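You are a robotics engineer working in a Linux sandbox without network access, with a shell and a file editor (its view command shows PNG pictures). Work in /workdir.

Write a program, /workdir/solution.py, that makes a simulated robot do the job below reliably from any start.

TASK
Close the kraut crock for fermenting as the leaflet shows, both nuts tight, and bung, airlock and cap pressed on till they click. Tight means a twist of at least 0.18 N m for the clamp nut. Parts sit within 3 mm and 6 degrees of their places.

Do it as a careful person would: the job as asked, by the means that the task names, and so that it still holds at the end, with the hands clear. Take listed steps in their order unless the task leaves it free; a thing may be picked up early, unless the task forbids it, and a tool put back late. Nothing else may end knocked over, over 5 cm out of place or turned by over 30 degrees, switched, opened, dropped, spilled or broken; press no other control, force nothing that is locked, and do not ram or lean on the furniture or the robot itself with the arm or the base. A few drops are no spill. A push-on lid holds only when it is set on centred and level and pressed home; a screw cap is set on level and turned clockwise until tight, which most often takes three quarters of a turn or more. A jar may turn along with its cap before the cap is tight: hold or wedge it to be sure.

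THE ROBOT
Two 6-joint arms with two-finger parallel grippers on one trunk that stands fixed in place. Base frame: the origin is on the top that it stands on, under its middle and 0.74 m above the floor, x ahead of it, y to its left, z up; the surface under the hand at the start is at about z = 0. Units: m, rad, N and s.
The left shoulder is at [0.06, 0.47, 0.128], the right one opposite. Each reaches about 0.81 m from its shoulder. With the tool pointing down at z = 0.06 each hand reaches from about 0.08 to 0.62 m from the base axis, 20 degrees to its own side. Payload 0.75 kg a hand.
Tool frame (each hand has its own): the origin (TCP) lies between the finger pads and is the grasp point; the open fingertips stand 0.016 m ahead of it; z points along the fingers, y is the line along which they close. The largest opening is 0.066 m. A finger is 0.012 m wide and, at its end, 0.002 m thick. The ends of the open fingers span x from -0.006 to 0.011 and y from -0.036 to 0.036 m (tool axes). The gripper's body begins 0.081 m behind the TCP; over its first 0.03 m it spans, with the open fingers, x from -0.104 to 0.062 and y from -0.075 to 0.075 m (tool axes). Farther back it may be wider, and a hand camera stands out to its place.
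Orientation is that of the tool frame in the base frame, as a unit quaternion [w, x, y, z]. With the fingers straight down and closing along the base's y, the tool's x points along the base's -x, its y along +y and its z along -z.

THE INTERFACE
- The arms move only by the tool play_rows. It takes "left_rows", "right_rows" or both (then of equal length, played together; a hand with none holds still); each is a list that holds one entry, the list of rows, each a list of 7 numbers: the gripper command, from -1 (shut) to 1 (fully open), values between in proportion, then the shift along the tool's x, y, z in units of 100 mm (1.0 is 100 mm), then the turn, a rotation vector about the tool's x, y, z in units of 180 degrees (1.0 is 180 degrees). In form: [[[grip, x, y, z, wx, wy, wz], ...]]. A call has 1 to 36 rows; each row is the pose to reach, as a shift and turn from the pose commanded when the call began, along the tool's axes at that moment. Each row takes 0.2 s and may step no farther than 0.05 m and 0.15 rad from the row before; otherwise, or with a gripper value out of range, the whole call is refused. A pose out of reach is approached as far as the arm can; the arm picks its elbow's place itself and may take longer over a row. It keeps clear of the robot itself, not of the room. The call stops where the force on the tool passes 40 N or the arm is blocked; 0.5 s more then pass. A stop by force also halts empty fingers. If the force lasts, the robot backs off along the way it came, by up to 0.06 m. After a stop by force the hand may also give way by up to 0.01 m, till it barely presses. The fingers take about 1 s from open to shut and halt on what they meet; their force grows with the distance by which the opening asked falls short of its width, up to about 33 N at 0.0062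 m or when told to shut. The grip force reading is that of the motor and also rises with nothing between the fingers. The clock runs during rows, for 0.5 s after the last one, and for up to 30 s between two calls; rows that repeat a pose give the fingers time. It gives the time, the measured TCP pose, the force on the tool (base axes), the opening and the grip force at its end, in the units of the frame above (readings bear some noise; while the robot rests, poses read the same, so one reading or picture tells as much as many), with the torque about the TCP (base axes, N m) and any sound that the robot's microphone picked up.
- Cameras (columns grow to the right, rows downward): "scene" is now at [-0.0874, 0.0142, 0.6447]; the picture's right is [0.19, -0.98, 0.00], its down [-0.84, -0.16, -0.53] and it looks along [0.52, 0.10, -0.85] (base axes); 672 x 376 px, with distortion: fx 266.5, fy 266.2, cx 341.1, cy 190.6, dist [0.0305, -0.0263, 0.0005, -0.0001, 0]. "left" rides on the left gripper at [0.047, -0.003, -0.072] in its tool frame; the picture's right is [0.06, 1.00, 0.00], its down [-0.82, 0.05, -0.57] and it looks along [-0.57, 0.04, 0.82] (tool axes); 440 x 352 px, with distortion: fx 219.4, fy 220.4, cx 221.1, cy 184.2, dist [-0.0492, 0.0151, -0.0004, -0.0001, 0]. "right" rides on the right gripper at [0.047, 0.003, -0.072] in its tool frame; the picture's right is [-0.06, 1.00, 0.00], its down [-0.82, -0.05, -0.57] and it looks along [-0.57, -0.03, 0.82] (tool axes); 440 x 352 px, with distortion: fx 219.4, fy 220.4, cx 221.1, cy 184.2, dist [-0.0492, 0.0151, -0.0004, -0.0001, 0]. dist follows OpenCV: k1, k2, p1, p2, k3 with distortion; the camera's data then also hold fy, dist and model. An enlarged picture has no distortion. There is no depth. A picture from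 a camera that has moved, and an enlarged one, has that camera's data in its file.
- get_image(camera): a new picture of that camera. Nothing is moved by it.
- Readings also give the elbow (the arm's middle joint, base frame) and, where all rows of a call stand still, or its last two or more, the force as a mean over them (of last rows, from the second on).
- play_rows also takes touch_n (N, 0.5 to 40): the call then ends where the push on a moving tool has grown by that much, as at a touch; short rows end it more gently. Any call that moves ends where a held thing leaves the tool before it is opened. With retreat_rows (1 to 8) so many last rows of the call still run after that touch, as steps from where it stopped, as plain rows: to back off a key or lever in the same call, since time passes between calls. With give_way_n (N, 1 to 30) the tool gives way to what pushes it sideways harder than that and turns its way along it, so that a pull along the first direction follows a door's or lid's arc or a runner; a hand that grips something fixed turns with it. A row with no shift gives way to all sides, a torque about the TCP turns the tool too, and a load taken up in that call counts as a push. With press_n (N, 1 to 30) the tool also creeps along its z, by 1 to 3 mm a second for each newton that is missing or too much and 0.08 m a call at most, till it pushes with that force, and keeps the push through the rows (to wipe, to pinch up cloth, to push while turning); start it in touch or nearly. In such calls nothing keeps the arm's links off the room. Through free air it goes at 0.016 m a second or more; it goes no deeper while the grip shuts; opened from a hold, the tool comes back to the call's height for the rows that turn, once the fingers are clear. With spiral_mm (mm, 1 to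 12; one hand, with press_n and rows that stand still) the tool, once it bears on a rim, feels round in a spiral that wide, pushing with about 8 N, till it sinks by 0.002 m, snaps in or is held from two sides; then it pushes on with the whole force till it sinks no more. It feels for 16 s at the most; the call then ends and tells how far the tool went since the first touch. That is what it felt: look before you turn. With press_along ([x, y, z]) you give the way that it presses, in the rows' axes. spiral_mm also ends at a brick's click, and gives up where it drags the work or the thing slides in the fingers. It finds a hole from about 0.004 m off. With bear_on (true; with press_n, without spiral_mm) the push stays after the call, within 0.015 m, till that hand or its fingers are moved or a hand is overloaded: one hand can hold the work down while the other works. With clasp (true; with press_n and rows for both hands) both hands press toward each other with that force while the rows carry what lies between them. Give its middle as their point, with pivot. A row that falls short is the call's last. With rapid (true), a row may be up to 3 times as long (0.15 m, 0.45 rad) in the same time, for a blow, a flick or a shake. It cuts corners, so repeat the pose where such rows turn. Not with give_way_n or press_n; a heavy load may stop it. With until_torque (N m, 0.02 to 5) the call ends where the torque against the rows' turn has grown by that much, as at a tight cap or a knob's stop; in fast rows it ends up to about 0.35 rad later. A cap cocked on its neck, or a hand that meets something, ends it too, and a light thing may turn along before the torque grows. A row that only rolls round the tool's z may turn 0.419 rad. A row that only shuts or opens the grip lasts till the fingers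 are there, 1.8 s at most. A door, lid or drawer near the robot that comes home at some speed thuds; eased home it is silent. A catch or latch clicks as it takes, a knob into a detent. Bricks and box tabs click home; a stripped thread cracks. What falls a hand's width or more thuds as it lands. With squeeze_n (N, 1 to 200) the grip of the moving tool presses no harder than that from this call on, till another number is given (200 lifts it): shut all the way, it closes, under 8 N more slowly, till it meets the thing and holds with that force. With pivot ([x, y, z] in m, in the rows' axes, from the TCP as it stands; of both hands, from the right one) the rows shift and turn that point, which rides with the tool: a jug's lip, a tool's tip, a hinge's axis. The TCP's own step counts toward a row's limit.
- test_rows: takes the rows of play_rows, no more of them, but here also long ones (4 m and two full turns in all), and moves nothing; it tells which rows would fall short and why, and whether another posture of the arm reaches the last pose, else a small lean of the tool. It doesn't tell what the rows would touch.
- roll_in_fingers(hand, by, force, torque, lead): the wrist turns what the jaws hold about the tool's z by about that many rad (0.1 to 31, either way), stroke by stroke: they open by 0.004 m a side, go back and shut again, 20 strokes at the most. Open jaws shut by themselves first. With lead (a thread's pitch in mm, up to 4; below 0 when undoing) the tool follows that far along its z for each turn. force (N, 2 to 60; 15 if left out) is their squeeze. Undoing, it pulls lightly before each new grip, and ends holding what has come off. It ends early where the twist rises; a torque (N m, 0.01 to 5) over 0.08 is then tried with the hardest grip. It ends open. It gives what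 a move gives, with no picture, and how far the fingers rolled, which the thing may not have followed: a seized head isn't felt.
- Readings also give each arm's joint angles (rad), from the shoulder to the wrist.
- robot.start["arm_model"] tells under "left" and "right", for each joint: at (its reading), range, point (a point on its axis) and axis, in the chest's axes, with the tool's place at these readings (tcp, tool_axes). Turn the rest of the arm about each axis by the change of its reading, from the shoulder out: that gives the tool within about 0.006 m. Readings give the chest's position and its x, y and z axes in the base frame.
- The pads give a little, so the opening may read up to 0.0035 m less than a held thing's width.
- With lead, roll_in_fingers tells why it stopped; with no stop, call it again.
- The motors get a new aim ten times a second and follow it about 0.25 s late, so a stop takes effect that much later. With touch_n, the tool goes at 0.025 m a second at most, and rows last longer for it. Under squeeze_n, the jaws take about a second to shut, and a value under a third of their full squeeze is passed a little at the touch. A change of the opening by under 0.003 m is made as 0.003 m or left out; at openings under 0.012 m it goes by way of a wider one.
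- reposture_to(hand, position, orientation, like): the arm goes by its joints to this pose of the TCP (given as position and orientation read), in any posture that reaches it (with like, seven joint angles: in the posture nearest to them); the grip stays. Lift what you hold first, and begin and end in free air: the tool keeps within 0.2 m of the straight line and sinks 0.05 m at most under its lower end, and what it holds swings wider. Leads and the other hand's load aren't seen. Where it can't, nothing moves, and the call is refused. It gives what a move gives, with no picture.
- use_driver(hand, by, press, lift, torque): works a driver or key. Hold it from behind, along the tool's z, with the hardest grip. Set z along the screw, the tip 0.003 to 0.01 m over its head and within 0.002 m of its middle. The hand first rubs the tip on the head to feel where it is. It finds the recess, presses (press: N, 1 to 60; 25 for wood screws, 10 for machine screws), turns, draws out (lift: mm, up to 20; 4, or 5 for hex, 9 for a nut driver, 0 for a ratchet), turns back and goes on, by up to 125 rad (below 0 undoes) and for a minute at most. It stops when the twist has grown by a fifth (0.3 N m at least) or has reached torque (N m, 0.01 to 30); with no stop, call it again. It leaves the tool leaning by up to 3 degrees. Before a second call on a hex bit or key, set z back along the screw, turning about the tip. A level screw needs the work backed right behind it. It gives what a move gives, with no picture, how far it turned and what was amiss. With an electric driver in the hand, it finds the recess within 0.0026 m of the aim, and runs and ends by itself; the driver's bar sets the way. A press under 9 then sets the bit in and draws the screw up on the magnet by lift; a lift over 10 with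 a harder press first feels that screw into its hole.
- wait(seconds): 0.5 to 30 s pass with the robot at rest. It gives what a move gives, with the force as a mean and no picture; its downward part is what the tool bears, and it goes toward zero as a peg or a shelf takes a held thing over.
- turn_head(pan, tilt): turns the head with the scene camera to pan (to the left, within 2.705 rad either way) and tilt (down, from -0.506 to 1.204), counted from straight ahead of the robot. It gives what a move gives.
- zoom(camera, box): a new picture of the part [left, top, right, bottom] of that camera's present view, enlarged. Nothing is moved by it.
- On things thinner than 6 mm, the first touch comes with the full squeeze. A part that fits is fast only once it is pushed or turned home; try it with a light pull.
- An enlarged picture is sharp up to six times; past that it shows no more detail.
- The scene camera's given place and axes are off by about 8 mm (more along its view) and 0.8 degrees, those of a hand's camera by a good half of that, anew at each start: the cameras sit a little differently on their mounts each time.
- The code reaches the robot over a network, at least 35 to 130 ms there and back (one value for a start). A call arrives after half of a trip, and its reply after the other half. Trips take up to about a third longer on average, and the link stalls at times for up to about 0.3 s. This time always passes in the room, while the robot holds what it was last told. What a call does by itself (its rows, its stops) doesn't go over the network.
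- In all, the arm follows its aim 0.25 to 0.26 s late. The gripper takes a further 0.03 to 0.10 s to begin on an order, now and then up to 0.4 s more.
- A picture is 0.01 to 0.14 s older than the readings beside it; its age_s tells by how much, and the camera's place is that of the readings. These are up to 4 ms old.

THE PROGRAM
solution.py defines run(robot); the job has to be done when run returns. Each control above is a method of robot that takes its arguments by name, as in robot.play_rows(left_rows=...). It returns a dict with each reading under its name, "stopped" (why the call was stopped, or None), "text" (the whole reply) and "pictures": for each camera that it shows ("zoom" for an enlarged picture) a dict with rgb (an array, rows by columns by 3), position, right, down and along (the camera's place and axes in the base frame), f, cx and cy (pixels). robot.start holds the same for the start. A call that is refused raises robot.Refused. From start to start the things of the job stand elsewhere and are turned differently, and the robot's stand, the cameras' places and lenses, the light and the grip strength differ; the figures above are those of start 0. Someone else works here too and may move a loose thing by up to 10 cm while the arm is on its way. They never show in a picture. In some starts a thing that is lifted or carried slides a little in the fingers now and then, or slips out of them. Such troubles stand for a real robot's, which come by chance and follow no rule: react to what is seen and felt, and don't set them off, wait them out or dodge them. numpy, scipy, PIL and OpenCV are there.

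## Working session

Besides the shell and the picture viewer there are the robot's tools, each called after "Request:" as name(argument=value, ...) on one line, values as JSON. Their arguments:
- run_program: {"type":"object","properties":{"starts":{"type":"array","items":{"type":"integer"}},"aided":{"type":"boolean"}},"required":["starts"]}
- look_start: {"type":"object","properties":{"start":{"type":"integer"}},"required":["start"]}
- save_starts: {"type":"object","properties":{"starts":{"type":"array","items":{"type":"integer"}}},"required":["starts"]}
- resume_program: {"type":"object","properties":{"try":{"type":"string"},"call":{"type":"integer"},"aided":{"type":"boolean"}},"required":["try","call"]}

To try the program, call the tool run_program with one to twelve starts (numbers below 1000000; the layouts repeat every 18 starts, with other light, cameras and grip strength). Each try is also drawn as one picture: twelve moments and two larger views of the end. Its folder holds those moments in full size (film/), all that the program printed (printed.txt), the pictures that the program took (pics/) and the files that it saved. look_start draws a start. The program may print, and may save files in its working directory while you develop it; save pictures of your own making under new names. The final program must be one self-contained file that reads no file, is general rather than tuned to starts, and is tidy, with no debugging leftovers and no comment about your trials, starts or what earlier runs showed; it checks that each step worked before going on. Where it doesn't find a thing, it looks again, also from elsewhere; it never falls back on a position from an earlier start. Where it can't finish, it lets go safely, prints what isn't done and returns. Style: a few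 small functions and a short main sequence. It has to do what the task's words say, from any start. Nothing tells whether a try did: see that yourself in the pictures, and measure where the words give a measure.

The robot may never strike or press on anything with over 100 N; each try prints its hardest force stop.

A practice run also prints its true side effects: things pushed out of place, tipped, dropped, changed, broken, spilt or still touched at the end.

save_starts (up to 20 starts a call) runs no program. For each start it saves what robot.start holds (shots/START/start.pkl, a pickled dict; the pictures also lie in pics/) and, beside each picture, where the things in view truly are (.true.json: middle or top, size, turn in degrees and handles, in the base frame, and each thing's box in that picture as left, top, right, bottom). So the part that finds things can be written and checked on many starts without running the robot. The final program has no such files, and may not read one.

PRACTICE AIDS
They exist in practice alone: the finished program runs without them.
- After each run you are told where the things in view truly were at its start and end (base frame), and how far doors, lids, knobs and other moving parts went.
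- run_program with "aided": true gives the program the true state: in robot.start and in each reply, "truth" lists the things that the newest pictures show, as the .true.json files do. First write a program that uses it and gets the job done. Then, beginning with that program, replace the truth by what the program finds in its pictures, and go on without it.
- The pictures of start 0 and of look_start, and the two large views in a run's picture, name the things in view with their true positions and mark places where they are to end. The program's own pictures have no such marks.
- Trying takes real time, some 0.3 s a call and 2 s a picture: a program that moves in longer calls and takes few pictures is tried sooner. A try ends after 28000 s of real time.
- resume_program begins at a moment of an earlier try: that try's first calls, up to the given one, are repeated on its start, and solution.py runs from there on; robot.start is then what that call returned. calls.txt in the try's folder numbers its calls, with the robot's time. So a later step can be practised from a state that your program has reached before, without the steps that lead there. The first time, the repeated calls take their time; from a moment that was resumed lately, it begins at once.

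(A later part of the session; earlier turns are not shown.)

Request:
run_program(starts=[204,205,206,207,208,209,210,211,212,213,214,215], aided=false)

```text
start 204: the program ran to its end; ended at 3259 s after 1762 calls; force stops 0; side effects: none; picture: runs/055_start204/film.png
truly, at the start (base frame, m): kraut crock middle [0.495, 0.113, 0.075], turned 90.0 degrees; pressing grid middle [0.251, 0.23, 0.019], turned -166.0 degrees; weight stone middle [0.383, 0.315, 0.016], turned -8.0 degrees; weight stone middle [0.365, 0.105, 0.016], turned -76.0 degrees; rubber seal middle [0.323, 0.478, 0.004], turned -128.0 degrees; crock lid middle [0.44, -0.115, 0.013], turned 74.0 degrees; airlock bell middle [0.241, -0.269, 0.015], turned 8.0 degrees; clamp nut middle [0.133, 0.329, 0.008], turned 30.0 degrees; clamp nut middle [0.241, 0.018, 0.008], turned 84.0 degrees; rubber bung middle [0.265, 0.114, 0.012], turned 125.0 degrees; airlock cup middle [0.154, -0.162, 0.017], turned -79.0 degrees; dust cap middle [0.371, -0.385, 0.006], turned -32.0 degrees; airlock holder middle [0.285, -0.12, 0.012], turned -90.0 degrees; kraut crock leaflet middle [0.692, 0.051, 0.133], turned -90.0 degrees
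truly, at the end (base frame, m): kraut crock middle [0.487, 0.111, 0.075], turned 90.0 degrees; pressing grid middle [0.488, 0.11, 0.094], turned -176.0 degrees; weight stone middle [0.517, 0.11, 0.094], turned -90.0 degrees; weight stone middle [0.457, 0.111, 0.094], turned 90.0 degrees; rubber seal middle [0.487, 0.111, 0.119], turned -105.0 degrees; crock lid middle [0.486, 0.11, 0.136], turned 90.0 degrees; airlock bell middle [0.487, 0.113, 0.183], turned 14.0 degrees; clamp nut middle [0.487, 0.031, 0.142], turned -161.0 degrees; clamp nut middle [0.486, 0.191, 0.142], turned 61.0 degrees; rubber bung middle [0.486, 0.11, 0.149], turned 126.0 degrees; airlock cup middle [0.486, 0.11, 0.173], turned 86.0 degrees; dust cap middle [0.486, 0.11, 0.2], turned 41.0 degrees; airlock holder middle [0.285, -0.12, 0.012], turned -90.0 degrees
the crock is closed

start 205: the program ran to its end; ended at 2697 s after 1502 calls; force stops 0; side effects: none; picture: runs/055_start205/film.png
truly, at the start (base frame, m): kraut crock middle [0.372, 0.152, 0.075], turned -1.0 degrees; pressing grid middle [0.184, 0.326, 0.019], turned -66.0 degrees; weight stone middle [0.329, 0.32, 0.016], turned -54.0 degrees; weight stone middle [0.421, 0.366, 0.016], turned 77.0 degrees; rubber seal middle [0.303, 0.554, 0.004], turned -64.0 degrees; crock lid middle [0.37, -0.151, 0.013], turned -86.0 degrees; airlock bell middle [0.124, -0.326, 0.015], turned 85.0 degrees; clamp nut middle [0.16, 0.029, 0.008], turned -18.0 degrees; clamp nut middle [0.194, 0.158, 0.008], turned -134.0 degrees; rubber bung middle [0.484, -0.12, 0.012], turned -7.0 degrees; airlock cup middle [0.415, 0.023, 0.017], turned -171.0 degrees; dust cap middle [0.149, -0.193, 0.006], turned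 -138.0 degrees; airlock holder middle [0.235, -0.07, 0.012], turned -90.0 degrees; kraut crock leaflet middle [0.644, 0.1, 0.133], turned -90.0 degrees
truly, at the end (base frame, m): kraut crock middle [0.372, 0.154, 0.075], turned 0.0 degrees; pressing grid middle [0.373, 0.154, 0.094], turned -54.0 degrees; weight stone middle [0.374, 0.182, 0.094], turned 1.0 degrees; weight stone middle [0.373, 0.125, 0.094], turned 179.0 degrees; rubber seal middle [0.372, 0.155, 0.119], turned -147.0 degrees; crock lid middle [0.372, 0.153, 0.136], turned -180.0 degrees; airlock bell middle [0.372, 0.152, 0.183], turned 44.0 degrees; clamp nut middle [0.292, 0.153, 0.142], turned -102.0 degrees; clamp nut middle [0.452, 0.154, 0.142], turned 44.0 degrees; rubber bung middle [0.372, 0.153, 0.149], turned -37.0 degrees; airlock cup middle [0.372, 0.153, 0.173], turned 43.0 degrees; dust cap middle [0.372, 0.153, 0.2], turned 164.0 degrees
trying again: the arm was held up: stopped in row 4 (left hand): the held thing left the tool; the commanded pose is now the measured one
the crock is closed

start 206: the program ran to its end; ended at 2933 s after 1652 calls; force stops 0; side effects: none; picture: runs/055_start206/film.png
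truly, at the start (base frame, m): kraut crock middle [0.403, -0.073, 0.075], turned -89.0 degrees; pressing grid middle [0.241, 0.071, 0.019], turned -167.0 degrees; weight stone middle [0.432, 0.102, 0.016], turned -75.0 degrees; weight stone middle [0.189, 0.222, 0.016], turned -89.0 degrees; rubber seal middle [0.401, 0.317, 0.004], turned 159.0 degrees; crock lid middle [0.442, -0.393, 0.013], turned -21.0 degrees; airlock bell middle [0.112, -0.185, 0.015], turned -163.0 degrees; clamp nut middle [0.169, -0.279, 0.008], turned 76.0 degrees; clamp nut middle [0.091, -0.28, 0.008], turned -70.0 degrees; rubber bung middle [0.233, -0.149, 0.012], turned -122.0 degrees; airlock cup middle [0.416, -0.221, 0.017], turned 17.0 degrees; dust cap middle [0.176, -0.391, 0.006], turned -115.0 degrees; airlock holder middle [0.235, -0.27, 0.012], turned -90.0 degrees; kraut crock leaflet middle [0.62, -0.038, 0.133], turned -92.0 degrees
truly, at the end (base frame, m): kraut crock middle [0.404, -0.073, 0.075], turned -90.0 degrees; pressing grid middle [0.404, -0.072, 0.094], turned 174.0 degrees; weight stone middle [0.373, -0.073, 0.094], turned 91.0 degrees; weight stone middle [0.433, -0.073, 0.094], turned -90.0 degrees; rubber seal middle [0.405, -0.073, 0.119], turned 140.0 degrees; crock lid middle [0.404, -0.073, 0.136], turned 91.0 degrees; airlock bell middle [0.404, -0.073, 0.183], turned 128.0 degrees; clamp nut middle [0.403, 0.007, 0.142], turned 135.0 degrees; clamp nut middle [0.404, -0.153, 0.142], turned -152.0 degrees; rubber bung middle [0.404, -0.073, 0.149], turned -121.0 degrees; airlock cup middle [0.404, -0.073, 0.173], turned -89.0 degrees; dust cap middle [0.404, -0.073, 0.2], turned 125.0 degrees; airlock holder middle [0.235, -0.27, 0.012],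 turned -90.0 degrees
the crock is closed

start 207: the program ran to its end; ended at 2346 s after 1383 calls; force stops 0; side effects: none; picture: runs/055_start207/film.png
truly, at the start (base frame, m): kraut crock middle [0.377, 0.075, 0.075], turned -95.0 degrees; pressing grid middle [0.143, 0.203, 0.019], turned -21.0 degrees; weight stone middle [0.524, 0.157, 0.016], turned 152.0 degrees; weight stone middle [0.516, 0.273, 0.016], turned 169.0 degrees; rubber seal middle [0.478, 0.458, 0.004], turned 78.0 degrees; crock lid middle [0.474, -0.182, 0.013], turned 101.0 degrees; airlock bell middle [0.306, -0.235, 0.015], turned 72.0 degrees; clamp nut middle [0.411, 0.229, 0.008], turned -89.0 degrees; clamp nut middle [0.211, -0.04, 0.008], turned -169.0 degrees; rubber bung middle [0.521, 0.031, 0.012], turned 47.0 degrees; airlock cup middle [0.162, -0.336, 0.017], turned -154.0 degrees; dust cap middle [0.168, -0.162, 0.006], turned -66.0 degrees; airlock holder middle [0.285, -0.12, 0.012], turned -90.0 degrees; kraut crock leaflet middle [0.694, 0.05, 0.133], turned -90.0 degrees
truly, at the end (base frame, m): kraut crock middle [0.382, 0.075, 0.075], turned -95.0 degrees; weight stone middle [0.412, 0.072, 0.094], turned -94.0 degrees; weight stone middle [0.353, 0.076, 0.094], turned 86.0 degrees; rubber seal middle [0.383, 0.074, 0.119], turned 25.0 degrees; crock lid middle [0.382, 0.074, 0.136], turned -94.0 degrees; airlock bell middle [0.306, -0.235, 0.015], turned 72.0 degrees; clamp nut middle [0.389, 0.154, 0.142], turned 161.0 degrees; clamp nut middle [0.376, -0.005, 0.142], turned 87.0 degrees; rubber bung middle [0.521, 0.031, 0.012], turned 47.0 degrees; airlock cup middle [0.162, -0.336, 0.017], turned -154.0 degrees; dust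 cap middle [0.168, -0.162, 0.006], turned -66.0 degrees; airlock holder middle [0.285, -0.12, 0.012], turned -90.0 degrees
trying again: the arm was held up: stopped in row 1 (left hand): the held thing left the tool; the commanded pose is now the measured one
trying again: the bung is not where it was
trying again: no room to reach the bung
trying again: no room to reach the bung
trying again: no room to reach the bung
trying again: no room to reach the bung
trying again: no room to reach the bung
trying again: no room to reach the bung
trying again: no room to reach the bung
trying again: no room to reach the bung
trying again: no room to reach the bung
trying again: no room to reach the bung
trying again: no room to reach the bung
not done: press the bung in, press the airlock in, set the bell in, check the airlock, press the cap on

start 208: the program ran to its end; ended at 3128 s after 1791 calls; force stops 0; side effects: none; picture: runs/055_start208/film.png
truly, at the start (base frame, m): kraut crock middle [0.411, 0.154, 0.075], turned 131.0 degrees; pressing grid middle [0.097, 0.207, 0.019], turned -172.0 degrees; weight stone middle [0.47, 0.336, 0.016], turned -143.0 degrees; weight stone middle [0.343, 0.362, 0.016], turned -1.0 degrees; rubber seal middle [0.36, 0.501, 0.004], turned -28.0 degrees; crock lid middle [0.42, -0.137, 0.013], turned -91.0 degrees; airlock bell middle [0.158, -0.359, 0.015], turned 20.0 degrees; clamp nut middle [0.294, -0.119, 0.008], turned -104.0 degrees; clamp nut middle [0.21, 0.124, 0.008], turned 40.0 degrees; rubber bung middle [0.142, -0.063, 0.012], turned 4.0 degrees; airlock cup middle [0.093, -0.141, 0.017], turned 135.0 degrees; dust cap middle [0.378, -0.304, 0.006], turned -170.0 degrees; airlock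 holder middle [0.235, -0.07, 0.012], turned -90.0 degrees; kraut crock leaflet middle [0.652, 0.12, 0.133], turned -90.0 degrees
truly, at the end (base frame, m): kraut crock middle [0.411, 0.152, 0.075], turned 129.0 degrees; weight stone middle [0.388, 0.133, 0.094], turned 129.0 degrees; weight stone middle [0.435, 0.17, 0.094], turned -52.0 degrees; rubber seal middle [0.412, 0.152, 0.119], turned -93.0 degrees; crock lid middle [0.412, 0.153, 0.136], turned -51.0 degrees; airlock bell middle [0.412, 0.153, 0.183], turned -82.0 degrees; clamp nut middle [0.361, 0.214, 0.142], turned 144.0 degrees; clamp nut middle [0.462, 0.09, 0.142], turned -8.0 degrees; rubber bung middle [0.412, 0.153, 0.149], turned -28.0 degrees; airlock cup middle [0.412, 0.153, 0.173], turned 11.0 degrees; dust cap middle [0.412, 0.153, 0.2], turned 138.0 degrees
trying again: no grip found for the cup
the crock is closed

start 209: the program ran to its end; ended at 2976 s after 1703 calls; force stops 0; side effects: none; picture: runs/055_start209/film.png
truly, at the start (base frame, m): kraut crock middle [0.358, 0.087, 0.075], turned -86.0 degrees; pressing grid middle [0.499, 0.071, 0.019], turned -180.0 degrees; weight stone middle [0.506, 0.396, 0.016], turned 79.0 degrees; weight stone middle [0.526, 0.25, 0.016], turned 139.0 degrees; rubber seal middle [0.301, 0.437, 0.004], turned 153.0 degrees; crock lid middle [0.475, -0.26, 0.013], turned -9.0 degrees; airlock bell middle [0.202, -0.201, 0.015], turned 110.0 degrees; clamp nut middle [0.348, -0.056, 0.008], turned 121.0 degrees; clamp nut middle [0.244, 0.263, 0.008], turned 34.0 degrees; rubber bung middle [0.245, 0.118, 0.012], turned 169.0 degrees; airlock cup middle [0.193, -0.387, 0.017], turned 31.0 degrees; dust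 cap middle [0.093, -0.167, 0.006], turned 165.0 degrees; airlock holder middle [0.285, -0.12, 0.012], turned -90.0 degrees; kraut crock leaflet middle [0.699, 0.032, 0.133], turned -91.0 degrees
truly, at the end (base frame, m): kraut crock middle [0.353, 0.086, 0.075], turned -91.0 degrees; pressing grid middle [0.354, 0.085, 0.094], turned 70.0 degrees; weight stone middle [0.324, 0.086, 0.094], turned 89.0 degrees; weight stone middle [0.383, 0.086, 0.094], turned -91.0 degrees; rubber seal middle [0.354, 0.086, 0.119], turned 92.0 degrees; crock lid middle [0.353, 0.086, 0.136], turned 89.0 degrees; airlock bell middle [0.354, 0.086, 0.183], turned 151.0 degrees; clamp nut middle [0.354, 0.166, 0.142], turned -121.0 degrees; clamp nut middle [0.352, 0.006, 0.142], turned -99.0 degrees; rubber bung middle [0.353, 0.086, 0.149], turned 47.0 degrees; airlock cup middle [0.353, 0.086, 0.173], turned -82.0 degrees; dust cap middle [0.353, 0.086, 0.2], turned -136.0 degrees; airlock holder middle [0.285, -0.12, 0.012], turned -90.0 degrees
trying again: the stone is not where it was
the crock is closed

start 210: the program ran to its end; ended at 2742 s after 1564 calls; force stops 0; side effects: none; picture: runs/055_start210/film.png
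truly, at the start (base frame, m): kraut crock middle [0.412, 0.138, 0.075], turned -11.0 degrees; pressing grid middle [0.083, 0.199, 0.019], turned -97.0 degrees; weight stone middle [0.49, 0.441, 0.016], turned 92.0 degrees; weight stone middle [0.347, 0.294, 0.016], turned -26.0 degrees; rubber seal middle [0.283, 0.512, 0.004], turned -49.0 degrees; crock lid middle [0.449, -0.096, 0.013], turned -85.0 degrees; airlock bell middle [0.213, 0.045, 0.015], turned -145.0 degrees; clamp nut middle [0.113, 0.055, 0.008], turned -85.0 degrees; clamp nut middle [0.229, 0.325, 0.008], turned 134.0 degrees; rubber bung middle [0.223, -0.246, 0.012], turned -101.0 degrees; airlock cup middle [0.228, -0.146, 0.017], turned 107.0 degrees; dust cap middle [0.331, -0.198, 0.006], turned 116.0 degrees; airlock holder middle [0.285, -0.02, 0.012], turned -90.0 degrees; kraut crock leaflet middle [0.663, 0.152, 0.133], turned -97.0 degrees
truly, at the end (base frame, m): kraut crock middle [0.415, 0.139, 0.075], turned -15.0 degrees; weight stone middle [0.408, 0.11, 0.094], turned 164.0 degrees; weight stone middle [0.424, 0.167, 0.094], turned -16.0 degrees; rubber seal middle [0.416, 0.14, 0.119], turned -113.0 degrees; crock lid middle [0.416, 0.139, 0.136], turned -16.0 degrees; airlock bell middle [0.416, 0.138, 0.183], turned -68.0 degrees; clamp nut middle [0.492, 0.118, 0.142], turned -43.0 degrees; clamp nut middle [0.338, 0.16, 0.142], turned 74.0 degrees; rubber bung middle [0.416, 0.139, 0.149], turned -179.0 degrees; airlock cup middle [0.416, 0.139, 0.173], turned 60.0 degrees; dust cap middle [0.416, 0.139, 0.2], turned -149.0 degrees
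trying again: the stone is not where it was
the crock is closed

start 211: the program ran to its end; ended at 2959 s after 1673 calls; force stops 0; side effects: none; picture: runs/055_start211/film.png
truly, at the start (base frame, m): kraut crock middle [0.398, 0.043, 0.075], turned -90.0 degrees; pressing grid middle [0.193, 0.149, 0.019], turned -138.0 degrees; weight stone middle [0.484, 0.233, 0.016], turned 121.0 degrees; weight stone middle [0.456, 0.367, 0.016], turned 156.0 degrees; rubber seal middle [0.268, 0.396, 0.004], turned -8.0 degrees; crock lid middle [0.446, -0.178, 0.013], turned 86.0 degrees; airlock bell middle [0.29, -0.281, 0.015], turned 18.0 degrees; clamp nut middle [0.095, -0.01, 0.008], turned -75.0 degrees; rubber bung middle [0.54, 0.059, 0.012], turned 168.0 degrees; airlock cup middle [0.153, -0.155, 0.017], turned 8.0 degrees; dust cap middle [0.208, -0.325, 0.006], turned 140.0 degrees; airlock holder middle [0.285, -0.12, 0.012], turned -90.0 degrees; kraut crock leaflet middle [0.693, 0.006, 0.133], turned -91.0 degrees
truly, at the end (base frame, m): kraut crock middle [0.398, 0.042, 0.075], turned -92.0 degrees; pressing grid middle [0.398, 0.041, 0.094], turned -98.0 degrees; weight stone middle [0.369, 0.043, 0.094], turned 88.0 degrees; weight stone middle [0.428, 0.04, 0.094], turned -92.0 degrees; rubber seal middle [0.398, 0.042, 0.119], turned 25.0 degrees; crock lid middle [0.398, 0.041, 0.136], turned -92.0 degrees; airlock bell middle [0.396, 0.039, 0.183], turned 36.0 degrees; clamp nut middle [0.395, -0.038, 0.142], turned -58.0 degrees; clamp nut middle [0.4, 0.122, 0.142], turned -69.0 degrees; rubber bung middle [0.398, 0.041, 0.149], turned 107.0 degrees; airlock cup middle [0.398, 0.041, 0.173], turned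 -106.0 degrees; dust cap middle [0.398, 0.041, 0.2], turned 178.0 degrees; airlock holder middle [0.285, -0.12, 0.012], turned -90.0 degrees
the crock is closed

start 212: the program ran to its end; ended at 3061 s after 1711 calls; force stops 0; side effects: none; picture: runs/055_start212/film.png
truly, at the start (base frame, m): kraut crock middle [0.37, -0.04, 0.075], turned 20.0 degrees; pressing grid middle [0.092, 0.17, 0.019], turned -104.0 degrees; weight stone middle [0.289, 0.126, 0.016], turned -59.0 degrees; weight stone middle [0.432, 0.128, 0.016], turned -97.0 degrees; rubber seal middle [0.228, 0.386, 0.004], turned 71.0 degrees; crock lid middle [0.343, -0.31, 0.013], turned -108.0 degrees; airlock bell middle [-0.003, -0.298, 0.015], turned -44.0 degrees; clamp nut middle [0.202, 0.051, 0.008], turned -102.0 degrees; clamp nut middle [0.026, -0.248, 0.008], turned -35.0 degrees; rubber bung middle [0.16, -0.005, 0.012], turned 58.0 degrees; airlock cup middle [0.106, -0.19, 0.017], turned 179.0 degrees; dust cap middle [0.112, -0.325, 0.006], turned 119.0 degrees; airlock holder middle [0.185, -0.17, 0.012], turned -90.0 degrees; kraut crock leaflet middle [0.597, -0.018, 0.133], turned -90.0 degrees
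truly, at the end (base frame, m): kraut crock middle [0.372, -0.042, 0.075], turned 11.0 degrees; weight stone middle [0.378, -0.071, 0.094], turned -169.0 degrees; weight stone middle [0.367, -0.015, 0.094], turned 12.0 degrees; rubber seal middle [0.372, -0.043, 0.119], turned -78.0 degrees; crock lid middle [0.373, -0.042, 0.136], turned -169.0 degrees; airlock bell middle [0.374, -0.04, 0.183], turned 130.0 degrees; clamp nut middle [0.451, -0.027, 0.142], turned -119.0 degrees; clamp nut middle [0.294, -0.058, 0.142], turned -78.0 degrees; rubber bung middle [0.373, -0.042, 0.149], turned -52.0 degrees; airlock cup middle [0.373, -0.042, 0.173], turned 100.0 degrees; dust cap middle [0.373, -0.042, 0.2], turned -21.0 degrees; airlock holder middle [0.185, -0.17, 0.012], turned -90.0 degrees
the crock is closed

start 213: the program ran to its end; ended at 3391 s after 1801 calls; force stops 0; side effects: none; picture: runs/055_start213/film.png
truly, at the start (base frame, m): kraut crock middle [0.381, -0.014, 0.075], turned -97.0 degrees; pressing grid middle [0.136, 0.048, 0.019], turned 15.0 degrees; weight stone middle [0.353, 0.156, 0.016], turned 83.0 degrees; weight stone middle [0.504, 0.159, 0.016], turned 49.0 degrees; rubber seal middle [0.424, 0.361, 0.004], turned -63.0 degrees; crock lid middle [0.482, -0.233, 0.013], turned 89.0 degrees; airlock bell middle [0.097, -0.239, 0.015], turned 100.0 degrees; clamp nut middle [0.257, -0.105, 0.008], turned -55.0 degrees; clamp nut middle [0.11, -0.291, 0.008], turned 43.0 degrees; rubber bung middle [0.242, -0.012, 0.012], turned 0.0 degrees; airlock cup middle [0.422, -0.432, 0.017], turned -150.0 degrees; dust cap middle [0.263, -0.346, 0.006], turned -122.0 degrees; airlock holder middle [0.285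, -0.22, 0.012], turned -90.0 degrees; kraut crock leaflet middle [0.701, -0.04, 0.133], turned -90.0 degrees
truly, at the end (base frame, m): kraut crock middle [0.383, -0.012, 0.075], turned -96.0 degrees; weight stone middle [0.411, -0.013, 0.094], turned -96.0 degrees; weight stone middle [0.352, -0.009, 0.094], turned 83.0 degrees; rubber seal middle [0.383, -0.012, 0.119], turned -40.0 degrees; crock lid middle [0.383, -0.011, 0.136], turned 85.0 degrees; airlock bell middle [0.384, -0.011, 0.183], turned 67.0 degrees; clamp nut middle [0.375, -0.092, 0.142], turned 125.0 degrees; clamp nut middle [0.39, 0.067, 0.142], turned 59.0 degrees; rubber bung middle [0.383, -0.011, 0.148], turned 38.0 degrees; airlock cup middle [0.383, -0.011, 0.173], turned -68.0 degrees; dust cap middle [0.383, -0.011, 0.2], turned -77.0 degrees; airlock holder middle [0.285, -0.22, 0.012], turned -90.0 degrees
trying again: the stone does not sit right
trying again: missed the stone
trying again: the arm was held up: stopped in row 6 (right hand): the held thing left the tool; the commanded pose is now the measured one
the crock is closed

start 214: the program ran to its end; ended at 1323 s after 886 calls; force stops 0; side effects: none; picture: runs/055_start214/film.png
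truly, at the start (base frame, m): kraut crock middle [0.379, -0.094, 0.075], turned -97.0 degrees; pressing grid middle [0.02, 0.155, 0.019], turned 22.0 degrees; weight stone middle [0.297, 0.088, 0.016], turned 149.0 degrees; weight stone middle [0.403, 0.272, 0.016], turned 161.0 degrees; rubber seal middle [0.207, 0.346, 0.004], turned 128.0 degrees; crock lid middle [0.308, -0.35, 0.013], turned -84.0 degrees; airlock bell middle [0.027, -0.227, 0.015], turned 44.0 degrees; clamp nut middle [0.389, 0.114, 0.008], turned -89.0 degrees; clamp nut middle [0.137, -0.105, 0.008], turned 127.0 degrees; rubber bung middle [0.135, -0.254, 0.012], turned 107.0 degrees; airlock cup middle [0.148, 0.004, 0.017], turned 100.0 degrees; dust cap middle [0.179, -0.395, 0.006], turned 153.0 degrees; airlock holder middle [0.185, -0.22, 0.012], turned -90.0 degrees; kraut crock leaflet middle [0.59, -0.023, 0.133], turned -91.0 degrees
truly, at the end (base frame, m): kraut crock middle [0.379, -0.094, 0.075], turned -97.0 degrees; pressing grid middle [0.02, 0.155, 0.019], turned 22.0 degrees; weight stone middle [0.297, 0.088, 0.016], turned 149.0 degrees; weight stone middle [0.403, 0.272, 0.016], turned 161.0 degrees; rubber seal middle [0.207, 0.346, 0.004], turned 128.0 degrees; crock lid middle [0.308, -0.35, 0.013], turned -84.0 degrees; airlock bell middle [0.027, -0.227, 0.015], turned 44.0 degrees; clamp nut middle [0.389, 0.114, 0.008], turned -89.0 degrees; clamp nut middle [0.137, -0.105, 0.008], turned 127.0 degrees; rubber bung middle [0.135, -0.254, 0.012], turned 107.0 degrees; airlock cup middle [0.148, 0.004, 0.017], turned 100.0 degrees; dust cap middle [0.179, -0.395, 0.006], turned 153.0 degrees; airlock holder middle [0.185, -0.22, 0.012], turned -90.0 degrees
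trying again: the grid is not to be found
trying again: the grid is not to be found
trying again: the grid is not to be found
trying again: the grid is not to be found
trying again: the grid is not to be found
trying again: the grid is not to be found
trying again: the grid is not to be found
trying again: the grid is not to be found
trying again: the grid is not to be found
trying again: the grid is not to be found
trying again: the grid is not to be found
trying again: the grid is not to be found
not done: set the grid in, set the first stone in, set the second stone in, check a stone, check a stone, lay the seal on, set the lid on, start the first nut, run the second nut down, run the first nut down, tighten the first nut, tighten the second nut, check the first nut, press the bung in, press the airlock in, set the bell in, check the airlock, press the cap on

start 215: the program ran to its end; ended at 2644 s after 1470 calls; force stops 0; side effects: none; picture: runs/055_start215/film.png
truly, at the start (base frame, m): kraut crock middle [0.316, 0.018, 0.075], turned -88.0 degrees; pressing grid middle [0.16, 0.068, 0.019], turned 104.0 degrees; weight stone middle [0.163, 0.331, 0.016], turned 140.0 degrees; weight stone middle [0.469, 0.154, 0.016], turned 51.0 degrees; rubber seal middle [0.441, 0.334, 0.004], turned -132.0 degrees; crock lid middle [0.412, -0.282, 0.013], turned 169.0 degrees; airlock bell middle [0.489, -0.041, 0.015], turned 92.0 degrees; clamp nut middle [0.158, -0.109, 0.008], turned 108.0 degrees; clamp nut middle [0.25, -0.273, 0.008], turned 26.0 degrees; rubber bung middle [0.375, -0.135, 0.012], turned 33.0 degrees; airlock cup middle [0.139, -0.367, 0.017], turned 3.0 degrees; dust cap middle [0.403, -0.428, 0.006], turned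 -130.0 degrees; kraut crock leaflet middle [0.639, -0.043, 0.133], turned -90.0 degrees; airlock holder middle [0.235, -0.17, 0.012], turned -90.0 degrees
truly, at the end (base frame, m): kraut crock middle [0.321, 0.019, 0.075], turned -91.0 degrees; weight stone middle [0.292, 0.02, 0.094], turned 89.0 degrees; rubber seal middle [0.32, 0.018, 0.119], turned -167.0 degrees; crock lid middle [0.321, 0.02, 0.136], turned -91.0 degrees; airlock bell middle [0.322, 0.021, 0.183], turned 138.0 degrees; clamp nut middle [0.319, -0.061, 0.142], turned 65.0 degrees; clamp nut middle [0.322, 0.099, 0.142], turned 101.0 degrees; rubber bung middle [0.321, 0.02, 0.149], turned 59.0 degrees; airlock cup middle [0.321, 0.02, 0.173], turned -85.0 degrees; dust cap middle [0.321, 0.02, 0.2], turned -51.0 degrees; airlock holder middle [0.235, -0.17, 0.012], turned -90.0 degrees
trying again: the stone does not sit right
the crock is closed
```

```bash
cd /workdir && cat src/f_plan.py && cat src/z_main.py
```

```text
# ---------------------------------------------------------------- planning

@dataclass
class Handle:
    """Where a part is gripped (mm, its own frame), how wide it reads there, and how far the fingers open."""
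    point: tuple
    width: float
    opening: float
    force: float = 30


HANDLES = {
    'grid': Handle((0, 0, 25), 12.6, 28), 'stone': Handle((0, 28, 25), 14.9, 23),
    'seal': Handle((0, 62, 7), 7.8, 20), 'lid': Handle((0, 0, 19.5), 43.1, 60),
    'nut': Handle((0, 0, 9), 26.7, 42), 'bung': Handle((0, 0, 20), 26.6, 44, 12),
    'cup': Handle((0, 0, 48), 31.9, 48), 'bell': Handle((0, 0, 24), 21, 34), 'cap': Handle((0, 0, 8), 38.9, 54),
}
PAD = np.array([0.0025, 0, 0.011])
ROUND = spin('z', np.arange(0, 360, 10) * DEG)
HOVER = 0.045
REGRIP = 0.7
SIDE_WALL = -0.575
STEEPEST = 51 * DEG


def grasps(kind):
    """Tool poses in the part's frame."""
    turns = {'stone': ROUND, 'lid': ROUND, 'seal': ROUND[::18]}.get(kind, ROUND[:1])
    leans = np.arange(-140, 141, 5 if kind == 'cup' else 10) if kind in LYING else np.arange(-50, 51, 10)
    tools = turns[:, None] @ spin('y', np.pi - leans * DEG) @ frame(-PAD)
    return frame(np.array(HANDLES[kind].point) * MM) @ tools.reshape(-1, 4, 4)


def twins(kind, pose):
    """The poses in which the part looks the same."""
    return pose @ {'stone': ROUND[:1], 'lid': ROUND[::18]}.get(kind, ROUND)


def nearest_twin(kind, pose, other):
    poses = twins(kind, pose)
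    return poses[norm(twist(inv(poses) @ other)[:, 3:]).argmin()]


def misfit(part, pose, seated):
    """How far a pose lies aside from and above the seated one (mm), and how far it is turned (degrees)."""
    middle = frame(part.shape.middle)
    error = twist(inv(nearest_twin(part.kind, seated, pose) @ middle) @ pose @ middle) / spread(1, 1)
    return norm(error[:2]), error[2], norm(error[3:] if part.kind in ('stone', 'lid') else error[3:5])


def cloud(*skins):
    return np.vstack([skin.reshape(-1, 3) for skin in skins]) * MM


TIP_CLOUD = cloud(loft(oblong(-12, 16, 1, 18, -22), oblong(-2, 8.5, 0, 2, 16), step=6))
KNUCKLE_CLOUD = cloud(loft(oblong(-24, 30, 2, 27, -68), oblong(-18, 23, 2, 25, -36), step=14))
BODY_CLOUD = cloud(block(-30, 30, 75, -110, -70, 16), block(36, 62, 16, -110, -63, 12),
                   block(-115, -30, 28, -135, -82, 16), block(-40, 40, 40, -240, -110, 22))


class Terrain:
    """Height maps of the things on the table, swollen by a few margins."""
    CORNER, STEP, MARGINS = np.array([-0.3, -0.9]), 0.002, (0, 0.002, 0.008, 0.018)

    def __init__(self, bodies):
        quads = np.vstack([apply(pose, shape.quads[shape.normals @ pose[2, :3] > 0.01]) for shape, pose in bodies])
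        heights, tops = np.zeros((620, 900), np.float32), quads[..., 2].max(1)
        outlines = self.cells(quads)[..., ::-1].astype(np.int32)
        for i in np.argsort(tops):
            cv2.fillConvexPoly(heights, np.ascontiguousarray(outlines[i]), tops[i])
        heights[:, :self.cells(np.array([0, SIDE_WALL]))[1]] = 1
        self.maps = [cv2.dilate(heights + (heights > 0) * np.float32(margin),
                                cv2.getStructuringElement(cv2.MORPH_ELLIPSE, (2 * round(margin / self.STEP) + 1,) * 2))
                     for margin in self.MARGINS]

    def cells(self, points):
        return np.rint((points[..., :2] - self.CORNER) / self.STEP).astype(int).clip(0, (619, 899))

    def crowding(self, poses, points, costs, sag=0.0):
        """For each pose, the cost of the tightest margin that one of the points breaks."""
        moved = points @ poses[:, :3, :3].transpose(0, 2, 1) + poses[:, None, :3, 3]
        i, j = self.cells(moved).transpose(2, 0, 1)
        return np.max([(moved[..., 2] - sag < heights[i, j]).any(1) * cost for heights, cost in zip(self.maps, costs)], 0)

    def cost(self, arm, q, openings, load=None):
        """How closely postures come to things; 100 or more is a collision."""
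        tools = arm.tool_at(q)
        tips, knuckles = (np.vstack([(points + (0, opening / 2, 0)) * (1, side, 1) for side in (1, -1) for opening in openings])
                          for points in (TIP_CLOUD, KNUCKLE_CLOUD))
        cost = self.crowding(tools, tips, (100, 1.5, 0.3, 0.05))
        cost += self.crowding(tools, np.vstack([knuckles, BODY_CLOUD]), (100, 100, 5, 0.4), 0.008)
        cost += self.crowding(arm.forearm(q), cloud(block(-30, 30, 30, 60, 300, 30)), (100, 100, 5, 0.4), 0.01)
        return cost if load is None else cost + self.crowding(tools, load, (100, 100, 1, 0.2), 0.005)


def reach_costs(arm, tools, terrain, handle, hover):
    """The cost of working at each tool pose, coming from hover above it; infinite where it can't be done.

    Poses like those in which the present step has already failed cost more.
    """
    cost, lean = np.full(tools.shape[:-2], np.inf), np.pi - tilt(tools)
    usable = (lean < STEEPEST) & (abs(tools[..., 2, 1]) < 0.36)
    if usable.any():
        q, above = (arm.joints_for(up(height) @ tools[usable]) for height in (0.002, hover))
        slack = np.minimum(arm.slack(q), arm.slack(above))
        stretch = np.maximum(1 - np.minimum(q, above)[:, 2], 0)
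        cramp = np.maximum(0.025 - np.minimum(arm.room(q), arm.room(above)), 0) / 0.01
        costs = np.where(slack > 0, 3 * lean[usable] ** 2 + 3 * np.maximum(0.15 - slack, 0) + 0.03 * abs(q[:, 5])
                         + 6 * tools[usable][:, 2, 1] ** 2 + 30 * stretch ** 2 + cramp ** 2, np.inf)
        for failure in arm.failures:
            costs += 2 * np.exp(-norm(twist(inv(failure) @ tools[usable]) / spread(70, 30)) ** 2)
        costs[slack > 0] += terrain.cost(arm, q[slack > 0], (handle.width * MM, handle.opening * MM)) if (slack > 0).any() else 0
        cost[usable] = np.where(costs < 100, costs, np.inf)
    return cost


def cheapest(costs, task):
    if not np.isfinite(costs).any():
        raise Trouble(f'no room to {task}')
    return np.unravel_index(costs.argmin(), costs.shape)


@dataclass
class Target:
    """The poses that a part may be let go at, from how high it comes down, and an eye that is to see it there."""
    poses: np.ndarray
    hover: float = HOVER
    eye: np.ndarray = None

    def costs(self, arm, tools, terrain, handle):
        costs = reach_costs(arm, tools, terrain, handle, self.hover)
        if self.eye is None:
            return costs
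        hand = tools[..., :3, 3] - 0.11 * tools[..., :3, 2] - self.eye
        return 2 * costs + np.exp(-(norm(np.cross(hand, unit(self.poses[0, :3, 3] - self.eye))) / 0.06) ** 2)


@dataclass
class Move:
    cost: float
    arm: Arm
    grasp: np.ndarray
    target: Target


class Planner:
    """Chooses the arm and grasp that take a part to its target, by way of the table if need be."""

    def __init__(self, bench, part, ignoring=()):
        self.arms, self.part, self.terrain = bench.arms, part, Terrain(bench.bodies([part, *ignoring]))
        self.grasps, self.handle = grasps(part.kind), HANDLES[part.kind]

    def costs(self, target):
        """Indexed by arm, pose and grasp."""
        tools = target.poses[:, None] @ self.grasps
        return np.array([target.costs(arm, tools, self.terrain, self.handle) for arm in self.arms])

    def free_spots(self, tilts):
        """Targets on the table with room round them, those nearest to both arms first."""
        spots = np.array([(x, y) for x in np.arange(0.17, 0.47, 0.03) for y in np.arange(-0.3, 0.31, 0.03)])
        for spot in spots[np.argsort(norm((spots - (0.28, 0)) * (1, 1.3)))]:
            poses = np.vstack(self.part.rests(spot, 15 if self.part.kind in LYING else 45))
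            poses = poses[np.isin(np.rint(tilt(poses) / DEG), tilts)]
            for pose in poses[self.terrain.crowding(up(0.001) @ poses, self.part.shape.cloud, (1, 1, 1, 1)) == 0]:
                yield Target(twins(self.part.kind, pose))

    def spot_for_load(self, arm):
        """A target on the table for the held part; one that hangs askew may be stood on its edge to fall flat."""
        part, spots = self.part, list(itertools.islice(self.free_spots((0, 90)), 150))
        for askew, spot in itertools.product((0, 20, -20, 40, -40), spots):
            tools = spot.poses @ inv(part.in_hand) @ nudge_about(PAD, np.eye(6)[4] * askew * DEG)
            tools = up(-np.array([apply(tool @ part.in_hand, part.shape.cloud)[:, 2].min() for tool in tools])) @ tools
            if spot.costs(arm, tools, self.terrain, self.handle).min() < 3:
                return Target(tools @ part.in_hand)
        raise Trouble(f'no place to put the {part.kind} down')

    def picking(self):
        return self.costs(Target(twins(self.part.kind, self.part.pose)))

    def can_pick(self):
        return np.isfinite(self.picking).any()

    def move(self, target, placing, later=0.0):
        """The best move to a target, given the costs of placing by arm and grasp, and of what has to follow."""
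        total = self.picking + placing[:, None]
        arm, twin, grasp = np.unravel_index(total.argmin(), total.shape)
        return Move(total.min() + later, self.arms[arm], twins(self.part.kind, np.eye(4))[twin] @ self.grasps[grasp], target)

    def table_moves(self):
        """Moves to free spots, each with the costs of gripping the part there."""
        for spot in self.free_spots([90 if self.part.kind == 'cup' or tilt(self.part.pose) > 2 else 0]):
            resting = self.costs(spot).min(1)
            yield self.move(spot, resting), resting

    def first_move(self, target):
        ending = self.costs(target).min(1)
        best, least = self.move(target, ending), self.picking.min() + ending.min() + REGRIP
        for count, (move, resting) in enumerate(self.table_moves()):
            if best.cost < least + 0.3 + count * 0.02 or np.isinf(least):
                break
            move.cost += min((resting + ending).min(), 30) + REGRIP
            best = min(best, move, key=lambda m: m.cost)
        if not np.isfinite(best.cost):
            raise Trouble(f'no way to move the {self.part.kind}')
        return best


def raised(arm, q, height, shift):
    """A posture above q, drawn in toward the shoulder as far as that takes."""
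    tool = arm.tool_at(q)
    tool = frame((*shift, max(0, height - tool[2, 3]))) @ tool
    wrist = apply(tool, np.array([0, 0, -arm.hand])) - arm.shoulder
    excess = max(0, norm(wrist[:2]) - np.sqrt(max(0.575 ** 2 - wrist[2] ** 2, 0.01)))
    return arm.joints_for(frame(-excess * unit(wrist * (1, 1, 0))) @ tool).clip(arm.low, arm.high)


def travel(bench, arm, goal):
    """Takes the arm to a posture by the clearest of many ways over the things."""
    held = arm.load
    terrain = Terrain(bench.bodies([held]))
    load = apply(held.in_hand, held.shape.cloud[::len(held.shape.cloud) // 250 + 1]) if held else None
    random, ways = np.random.default_rng(0), [[arm.q, goal]]
    for height, scatter in itertools.product(np.arange(0.1, 0.37, 0.03), (0, 0.03, 0.06)):
        ways.append([arm.q, *[raised(arm, q, height, random.normal(size=2) * scatter) for q in (arm.q, goal)], goal])

    def cost(way):
        path = np.array(arm.between(way, 0.4))
        costs = terrain.cost(arm, path, [arm.opening], load)
        return np.where(costs < 100, costs, 1e4).sum() + len(path) * 0.01

    for way in sorted(ways, key=cost)[:6]:
        if cost(way) < 1e4 and arm.can_follow(way):
            arm.follow(arm.between(way, 0.65 if held else 0.8))
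            return
    arm.failures.append(arm.tool_at(goal))
    raise Trouble('no clear way for the arm')


# ---------------------------------------------------------------- the job

# Tool positions (y toward the arm's side) with yaw, lean and the lean's azimuth, from the arm's own azimuth.
LOOKOUTS = [((0.28, 0.28, 0.25), 0.0, 0.1, 0.0), ((0.22, 0.12, 0.25), -1.0, 0.15, -0.8),
            ((0.38, 0.12, 0.25), 1.1, 0.3, 0.3), ((0.47, 0.03, 0.27), 0.0, 0.65, 0.0),
            ((0.30, 0.10, 0.24), 2.4, 0.45, 1.2), ((0.36, 0.16, 0.22), -2.3, 0.45, -1.3)]
FAR_LOOKOUTS = [((0.48, 0.30, 0.22), 1.2, 0.1, 0.0), ((0.45, 0.16, 0.25), 0.0, 0.3, 0.0)]
TRIES = 12


def lookouts(arm, places=LOOKOUTS):
    for position, yaw, lean, toward in places:
        position = np.multiply(position, (1, arm.sign, 1))
        azimuth = np.arctan2(*(position - arm.shoulder)[1::-1])
        yield arm.joints_for(pointing(position, azimuth - arm.sign * yaw, lean, azimuth - arm.sign * toward))


def parking(arm):
    return arm.inverse(pointing(arm.shoulder + (0.24, 0, 0.12)))


def get_ready(robot):
    """Finds the things from the head, and calibrates both arms against them."""
    ear = Ear()
    arms = [Arm(robot, side, ear) for side in ('left', 'right')]
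    for arm in arms:
        arm.play([parking(arm)])
        arm.anchor(arm.aim)
        arm.calibrate_mount()
    bench = Bench(Head(robot), arms)
    bench.take_stock()
    for arm in arms:
        for q in lookouts(arm):
            arm.play([q, q])
            arm.calibrate_joints(arm.overview()[0], [part.body for part in bench.known(bench.named('leaflet'))])
            if len(arm.sightings) > 2:
                bench.spot(arm, bench.parts)
        arm.play([parking(arm)])
    return bench


def look_about(bench, part):
    """Searches the table for a part with the hands' cameras."""
    for arm in bench.arms:
        for q in lookouts(arm, LOOKOUTS + FAR_LOOKOUTS):
            if part.pose is None:
                with contextlib.suppress(Trouble):
                    travel(bench, arm, q)
                bench.spot(arm, [part])
        park(bench, [arm])
    if part.pose is None:
        part.not_at = ()
        raise Trouble(f'the {part.kind} is not to be found')


def survey(bench, part, seat):
    """With the hands empty and out of the way, looks the table over, and searches for the part if need be."""
    clear_hands(bench)
    if bench.crock.pose is None:
        look_about(bench, bench.crock)
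    bench.follow_crock()
    bench.refresh()
    if part.pose is None and part.at_crock:
        bench.find_on_crock(part, seat)
    if part.pose is None:
        look_about(bench, part)


def attempt(bench, step, *details):
    """Carries a step out, starting afresh after trouble. Tells whether it worked."""
    for arm in bench.arms:
        arm.failures.clear()
    for _ in range(TRIES):
        try:
            step(bench, *details)
            return True
        except Exception as trouble:
            print(f'trying again: {trouble}')
            for arm in bench.arms:
                arm.troubled = abs(arm.q - parking(arm)).max() > 0.1
                arm.failures += [arm.tool] * int(arm.troubled)
    return False


def fit_part(bench, how, part, seat, *details):
    survey(bench, part, seat)
    how(bench, part, seat, *details)


def stone_checks(*pair):
    """Setting one stone in may push the other aside, so they are checked in turn until one needs no moving."""
    for count, (stone, seat) in enumerate(pair * 4):
        lifts = stone.lifts
        yield 'check a stone', set_in, stone, seat
        if count and stone.lifts == lifts:
            return


def leaflet_steps(bench):
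    """The steps in the leaflet's order: name, how it is done, part, seat and further details."""
    crock, grid, stone, other_stone, seal, lid, nut, other_nut, bung, cup, bell, cap = bench.named(
        'crock', 'grid', 'stone', 'seal', 'lid', 'nut', 'bung', 'cup', 'bell', 'cap')
    half, other_half = (Seat(crock, up(0.0784) @ spin('z', turn), 42, 0.5, (2.1, 2.5, 5)) for turn in (0, np.pi))
    stud, other_stud = (Seat(crock, frame((x * MM, 0, 0.1405)), 8.2, 0, (2, 2, 8)) for x in (STUD, -STUD))
    socket = Seat(bung, up(0.006), 17, 0, (2.6, 7, 8))
    yield 'set the grid in', set_in, grid, Seat(crock, up(0.0746), 45.5, 0, (2.3, 2.5, 4.5))
    yield 'set the first stone in', set_in, stone, half
    yield 'set the second stone in', set_in, other_stone, other_half
    yield from stone_checks((stone, half), (other_stone, other_half))
    yield 'lay the seal on', set_in, seal, Seat(crock, up(0.115), 5, 2.8, (2.2, 1.6, 1.6), (1.1, 3.7, 5))
    yield 'set the lid on', set_in, lid, Seat(crock, up(0.1233), 25.4, 0, (2.4, 1.5, 2), (2.5, 2, 2.1))
    yield 'start the first nut', run_down, nut, stud, 0.8
    yield 'run the second nut down', run_down, other_nut, other_stud, 0
    yield 'run the first nut down', run_down, nut, stud, 0
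    yield 'tighten the first nut', tighten, nut, stud
    yield 'tighten the second nut', tighten, other_nut, other_stud
    yield 'check the first nut', tighten, nut, stud
    yield 'press the bung in', press_on, bung, Seat(lid, up(0.0145), 11, 4, (5, 7, 12))
    yield 'press the airlock in', press_on, cup, socket
    yield 'set the bell in', set_in, bell, Seat(cup, up(0.025), 34, 26, (2.8, 2.5, 6), lead=5)
    yield 'check the airlock', press_on, cup, socket
    yield 'press the cap on', press_on, cap, Seat(cup, up(0.052), 7, 4, (2.6, 7, 8), (2.5, 1.5, 5))


def run(robot):
    try:
        bench = get_ready(robot)
    except (Trouble, robot.Refused) as trouble:
        print(f'nothing is done: {trouble}')
        return
    undone = []
    for name, *step in leaflet_steps(bench):
        if undone or not attempt(bench, fit_part, *step):
            undone.append(name)
    if not attempt(bench, clear_hands):
        undone.append('take the hands away')
    print('not done: ' + ', '.join(undone) if undone else 'the crock is closed')
```

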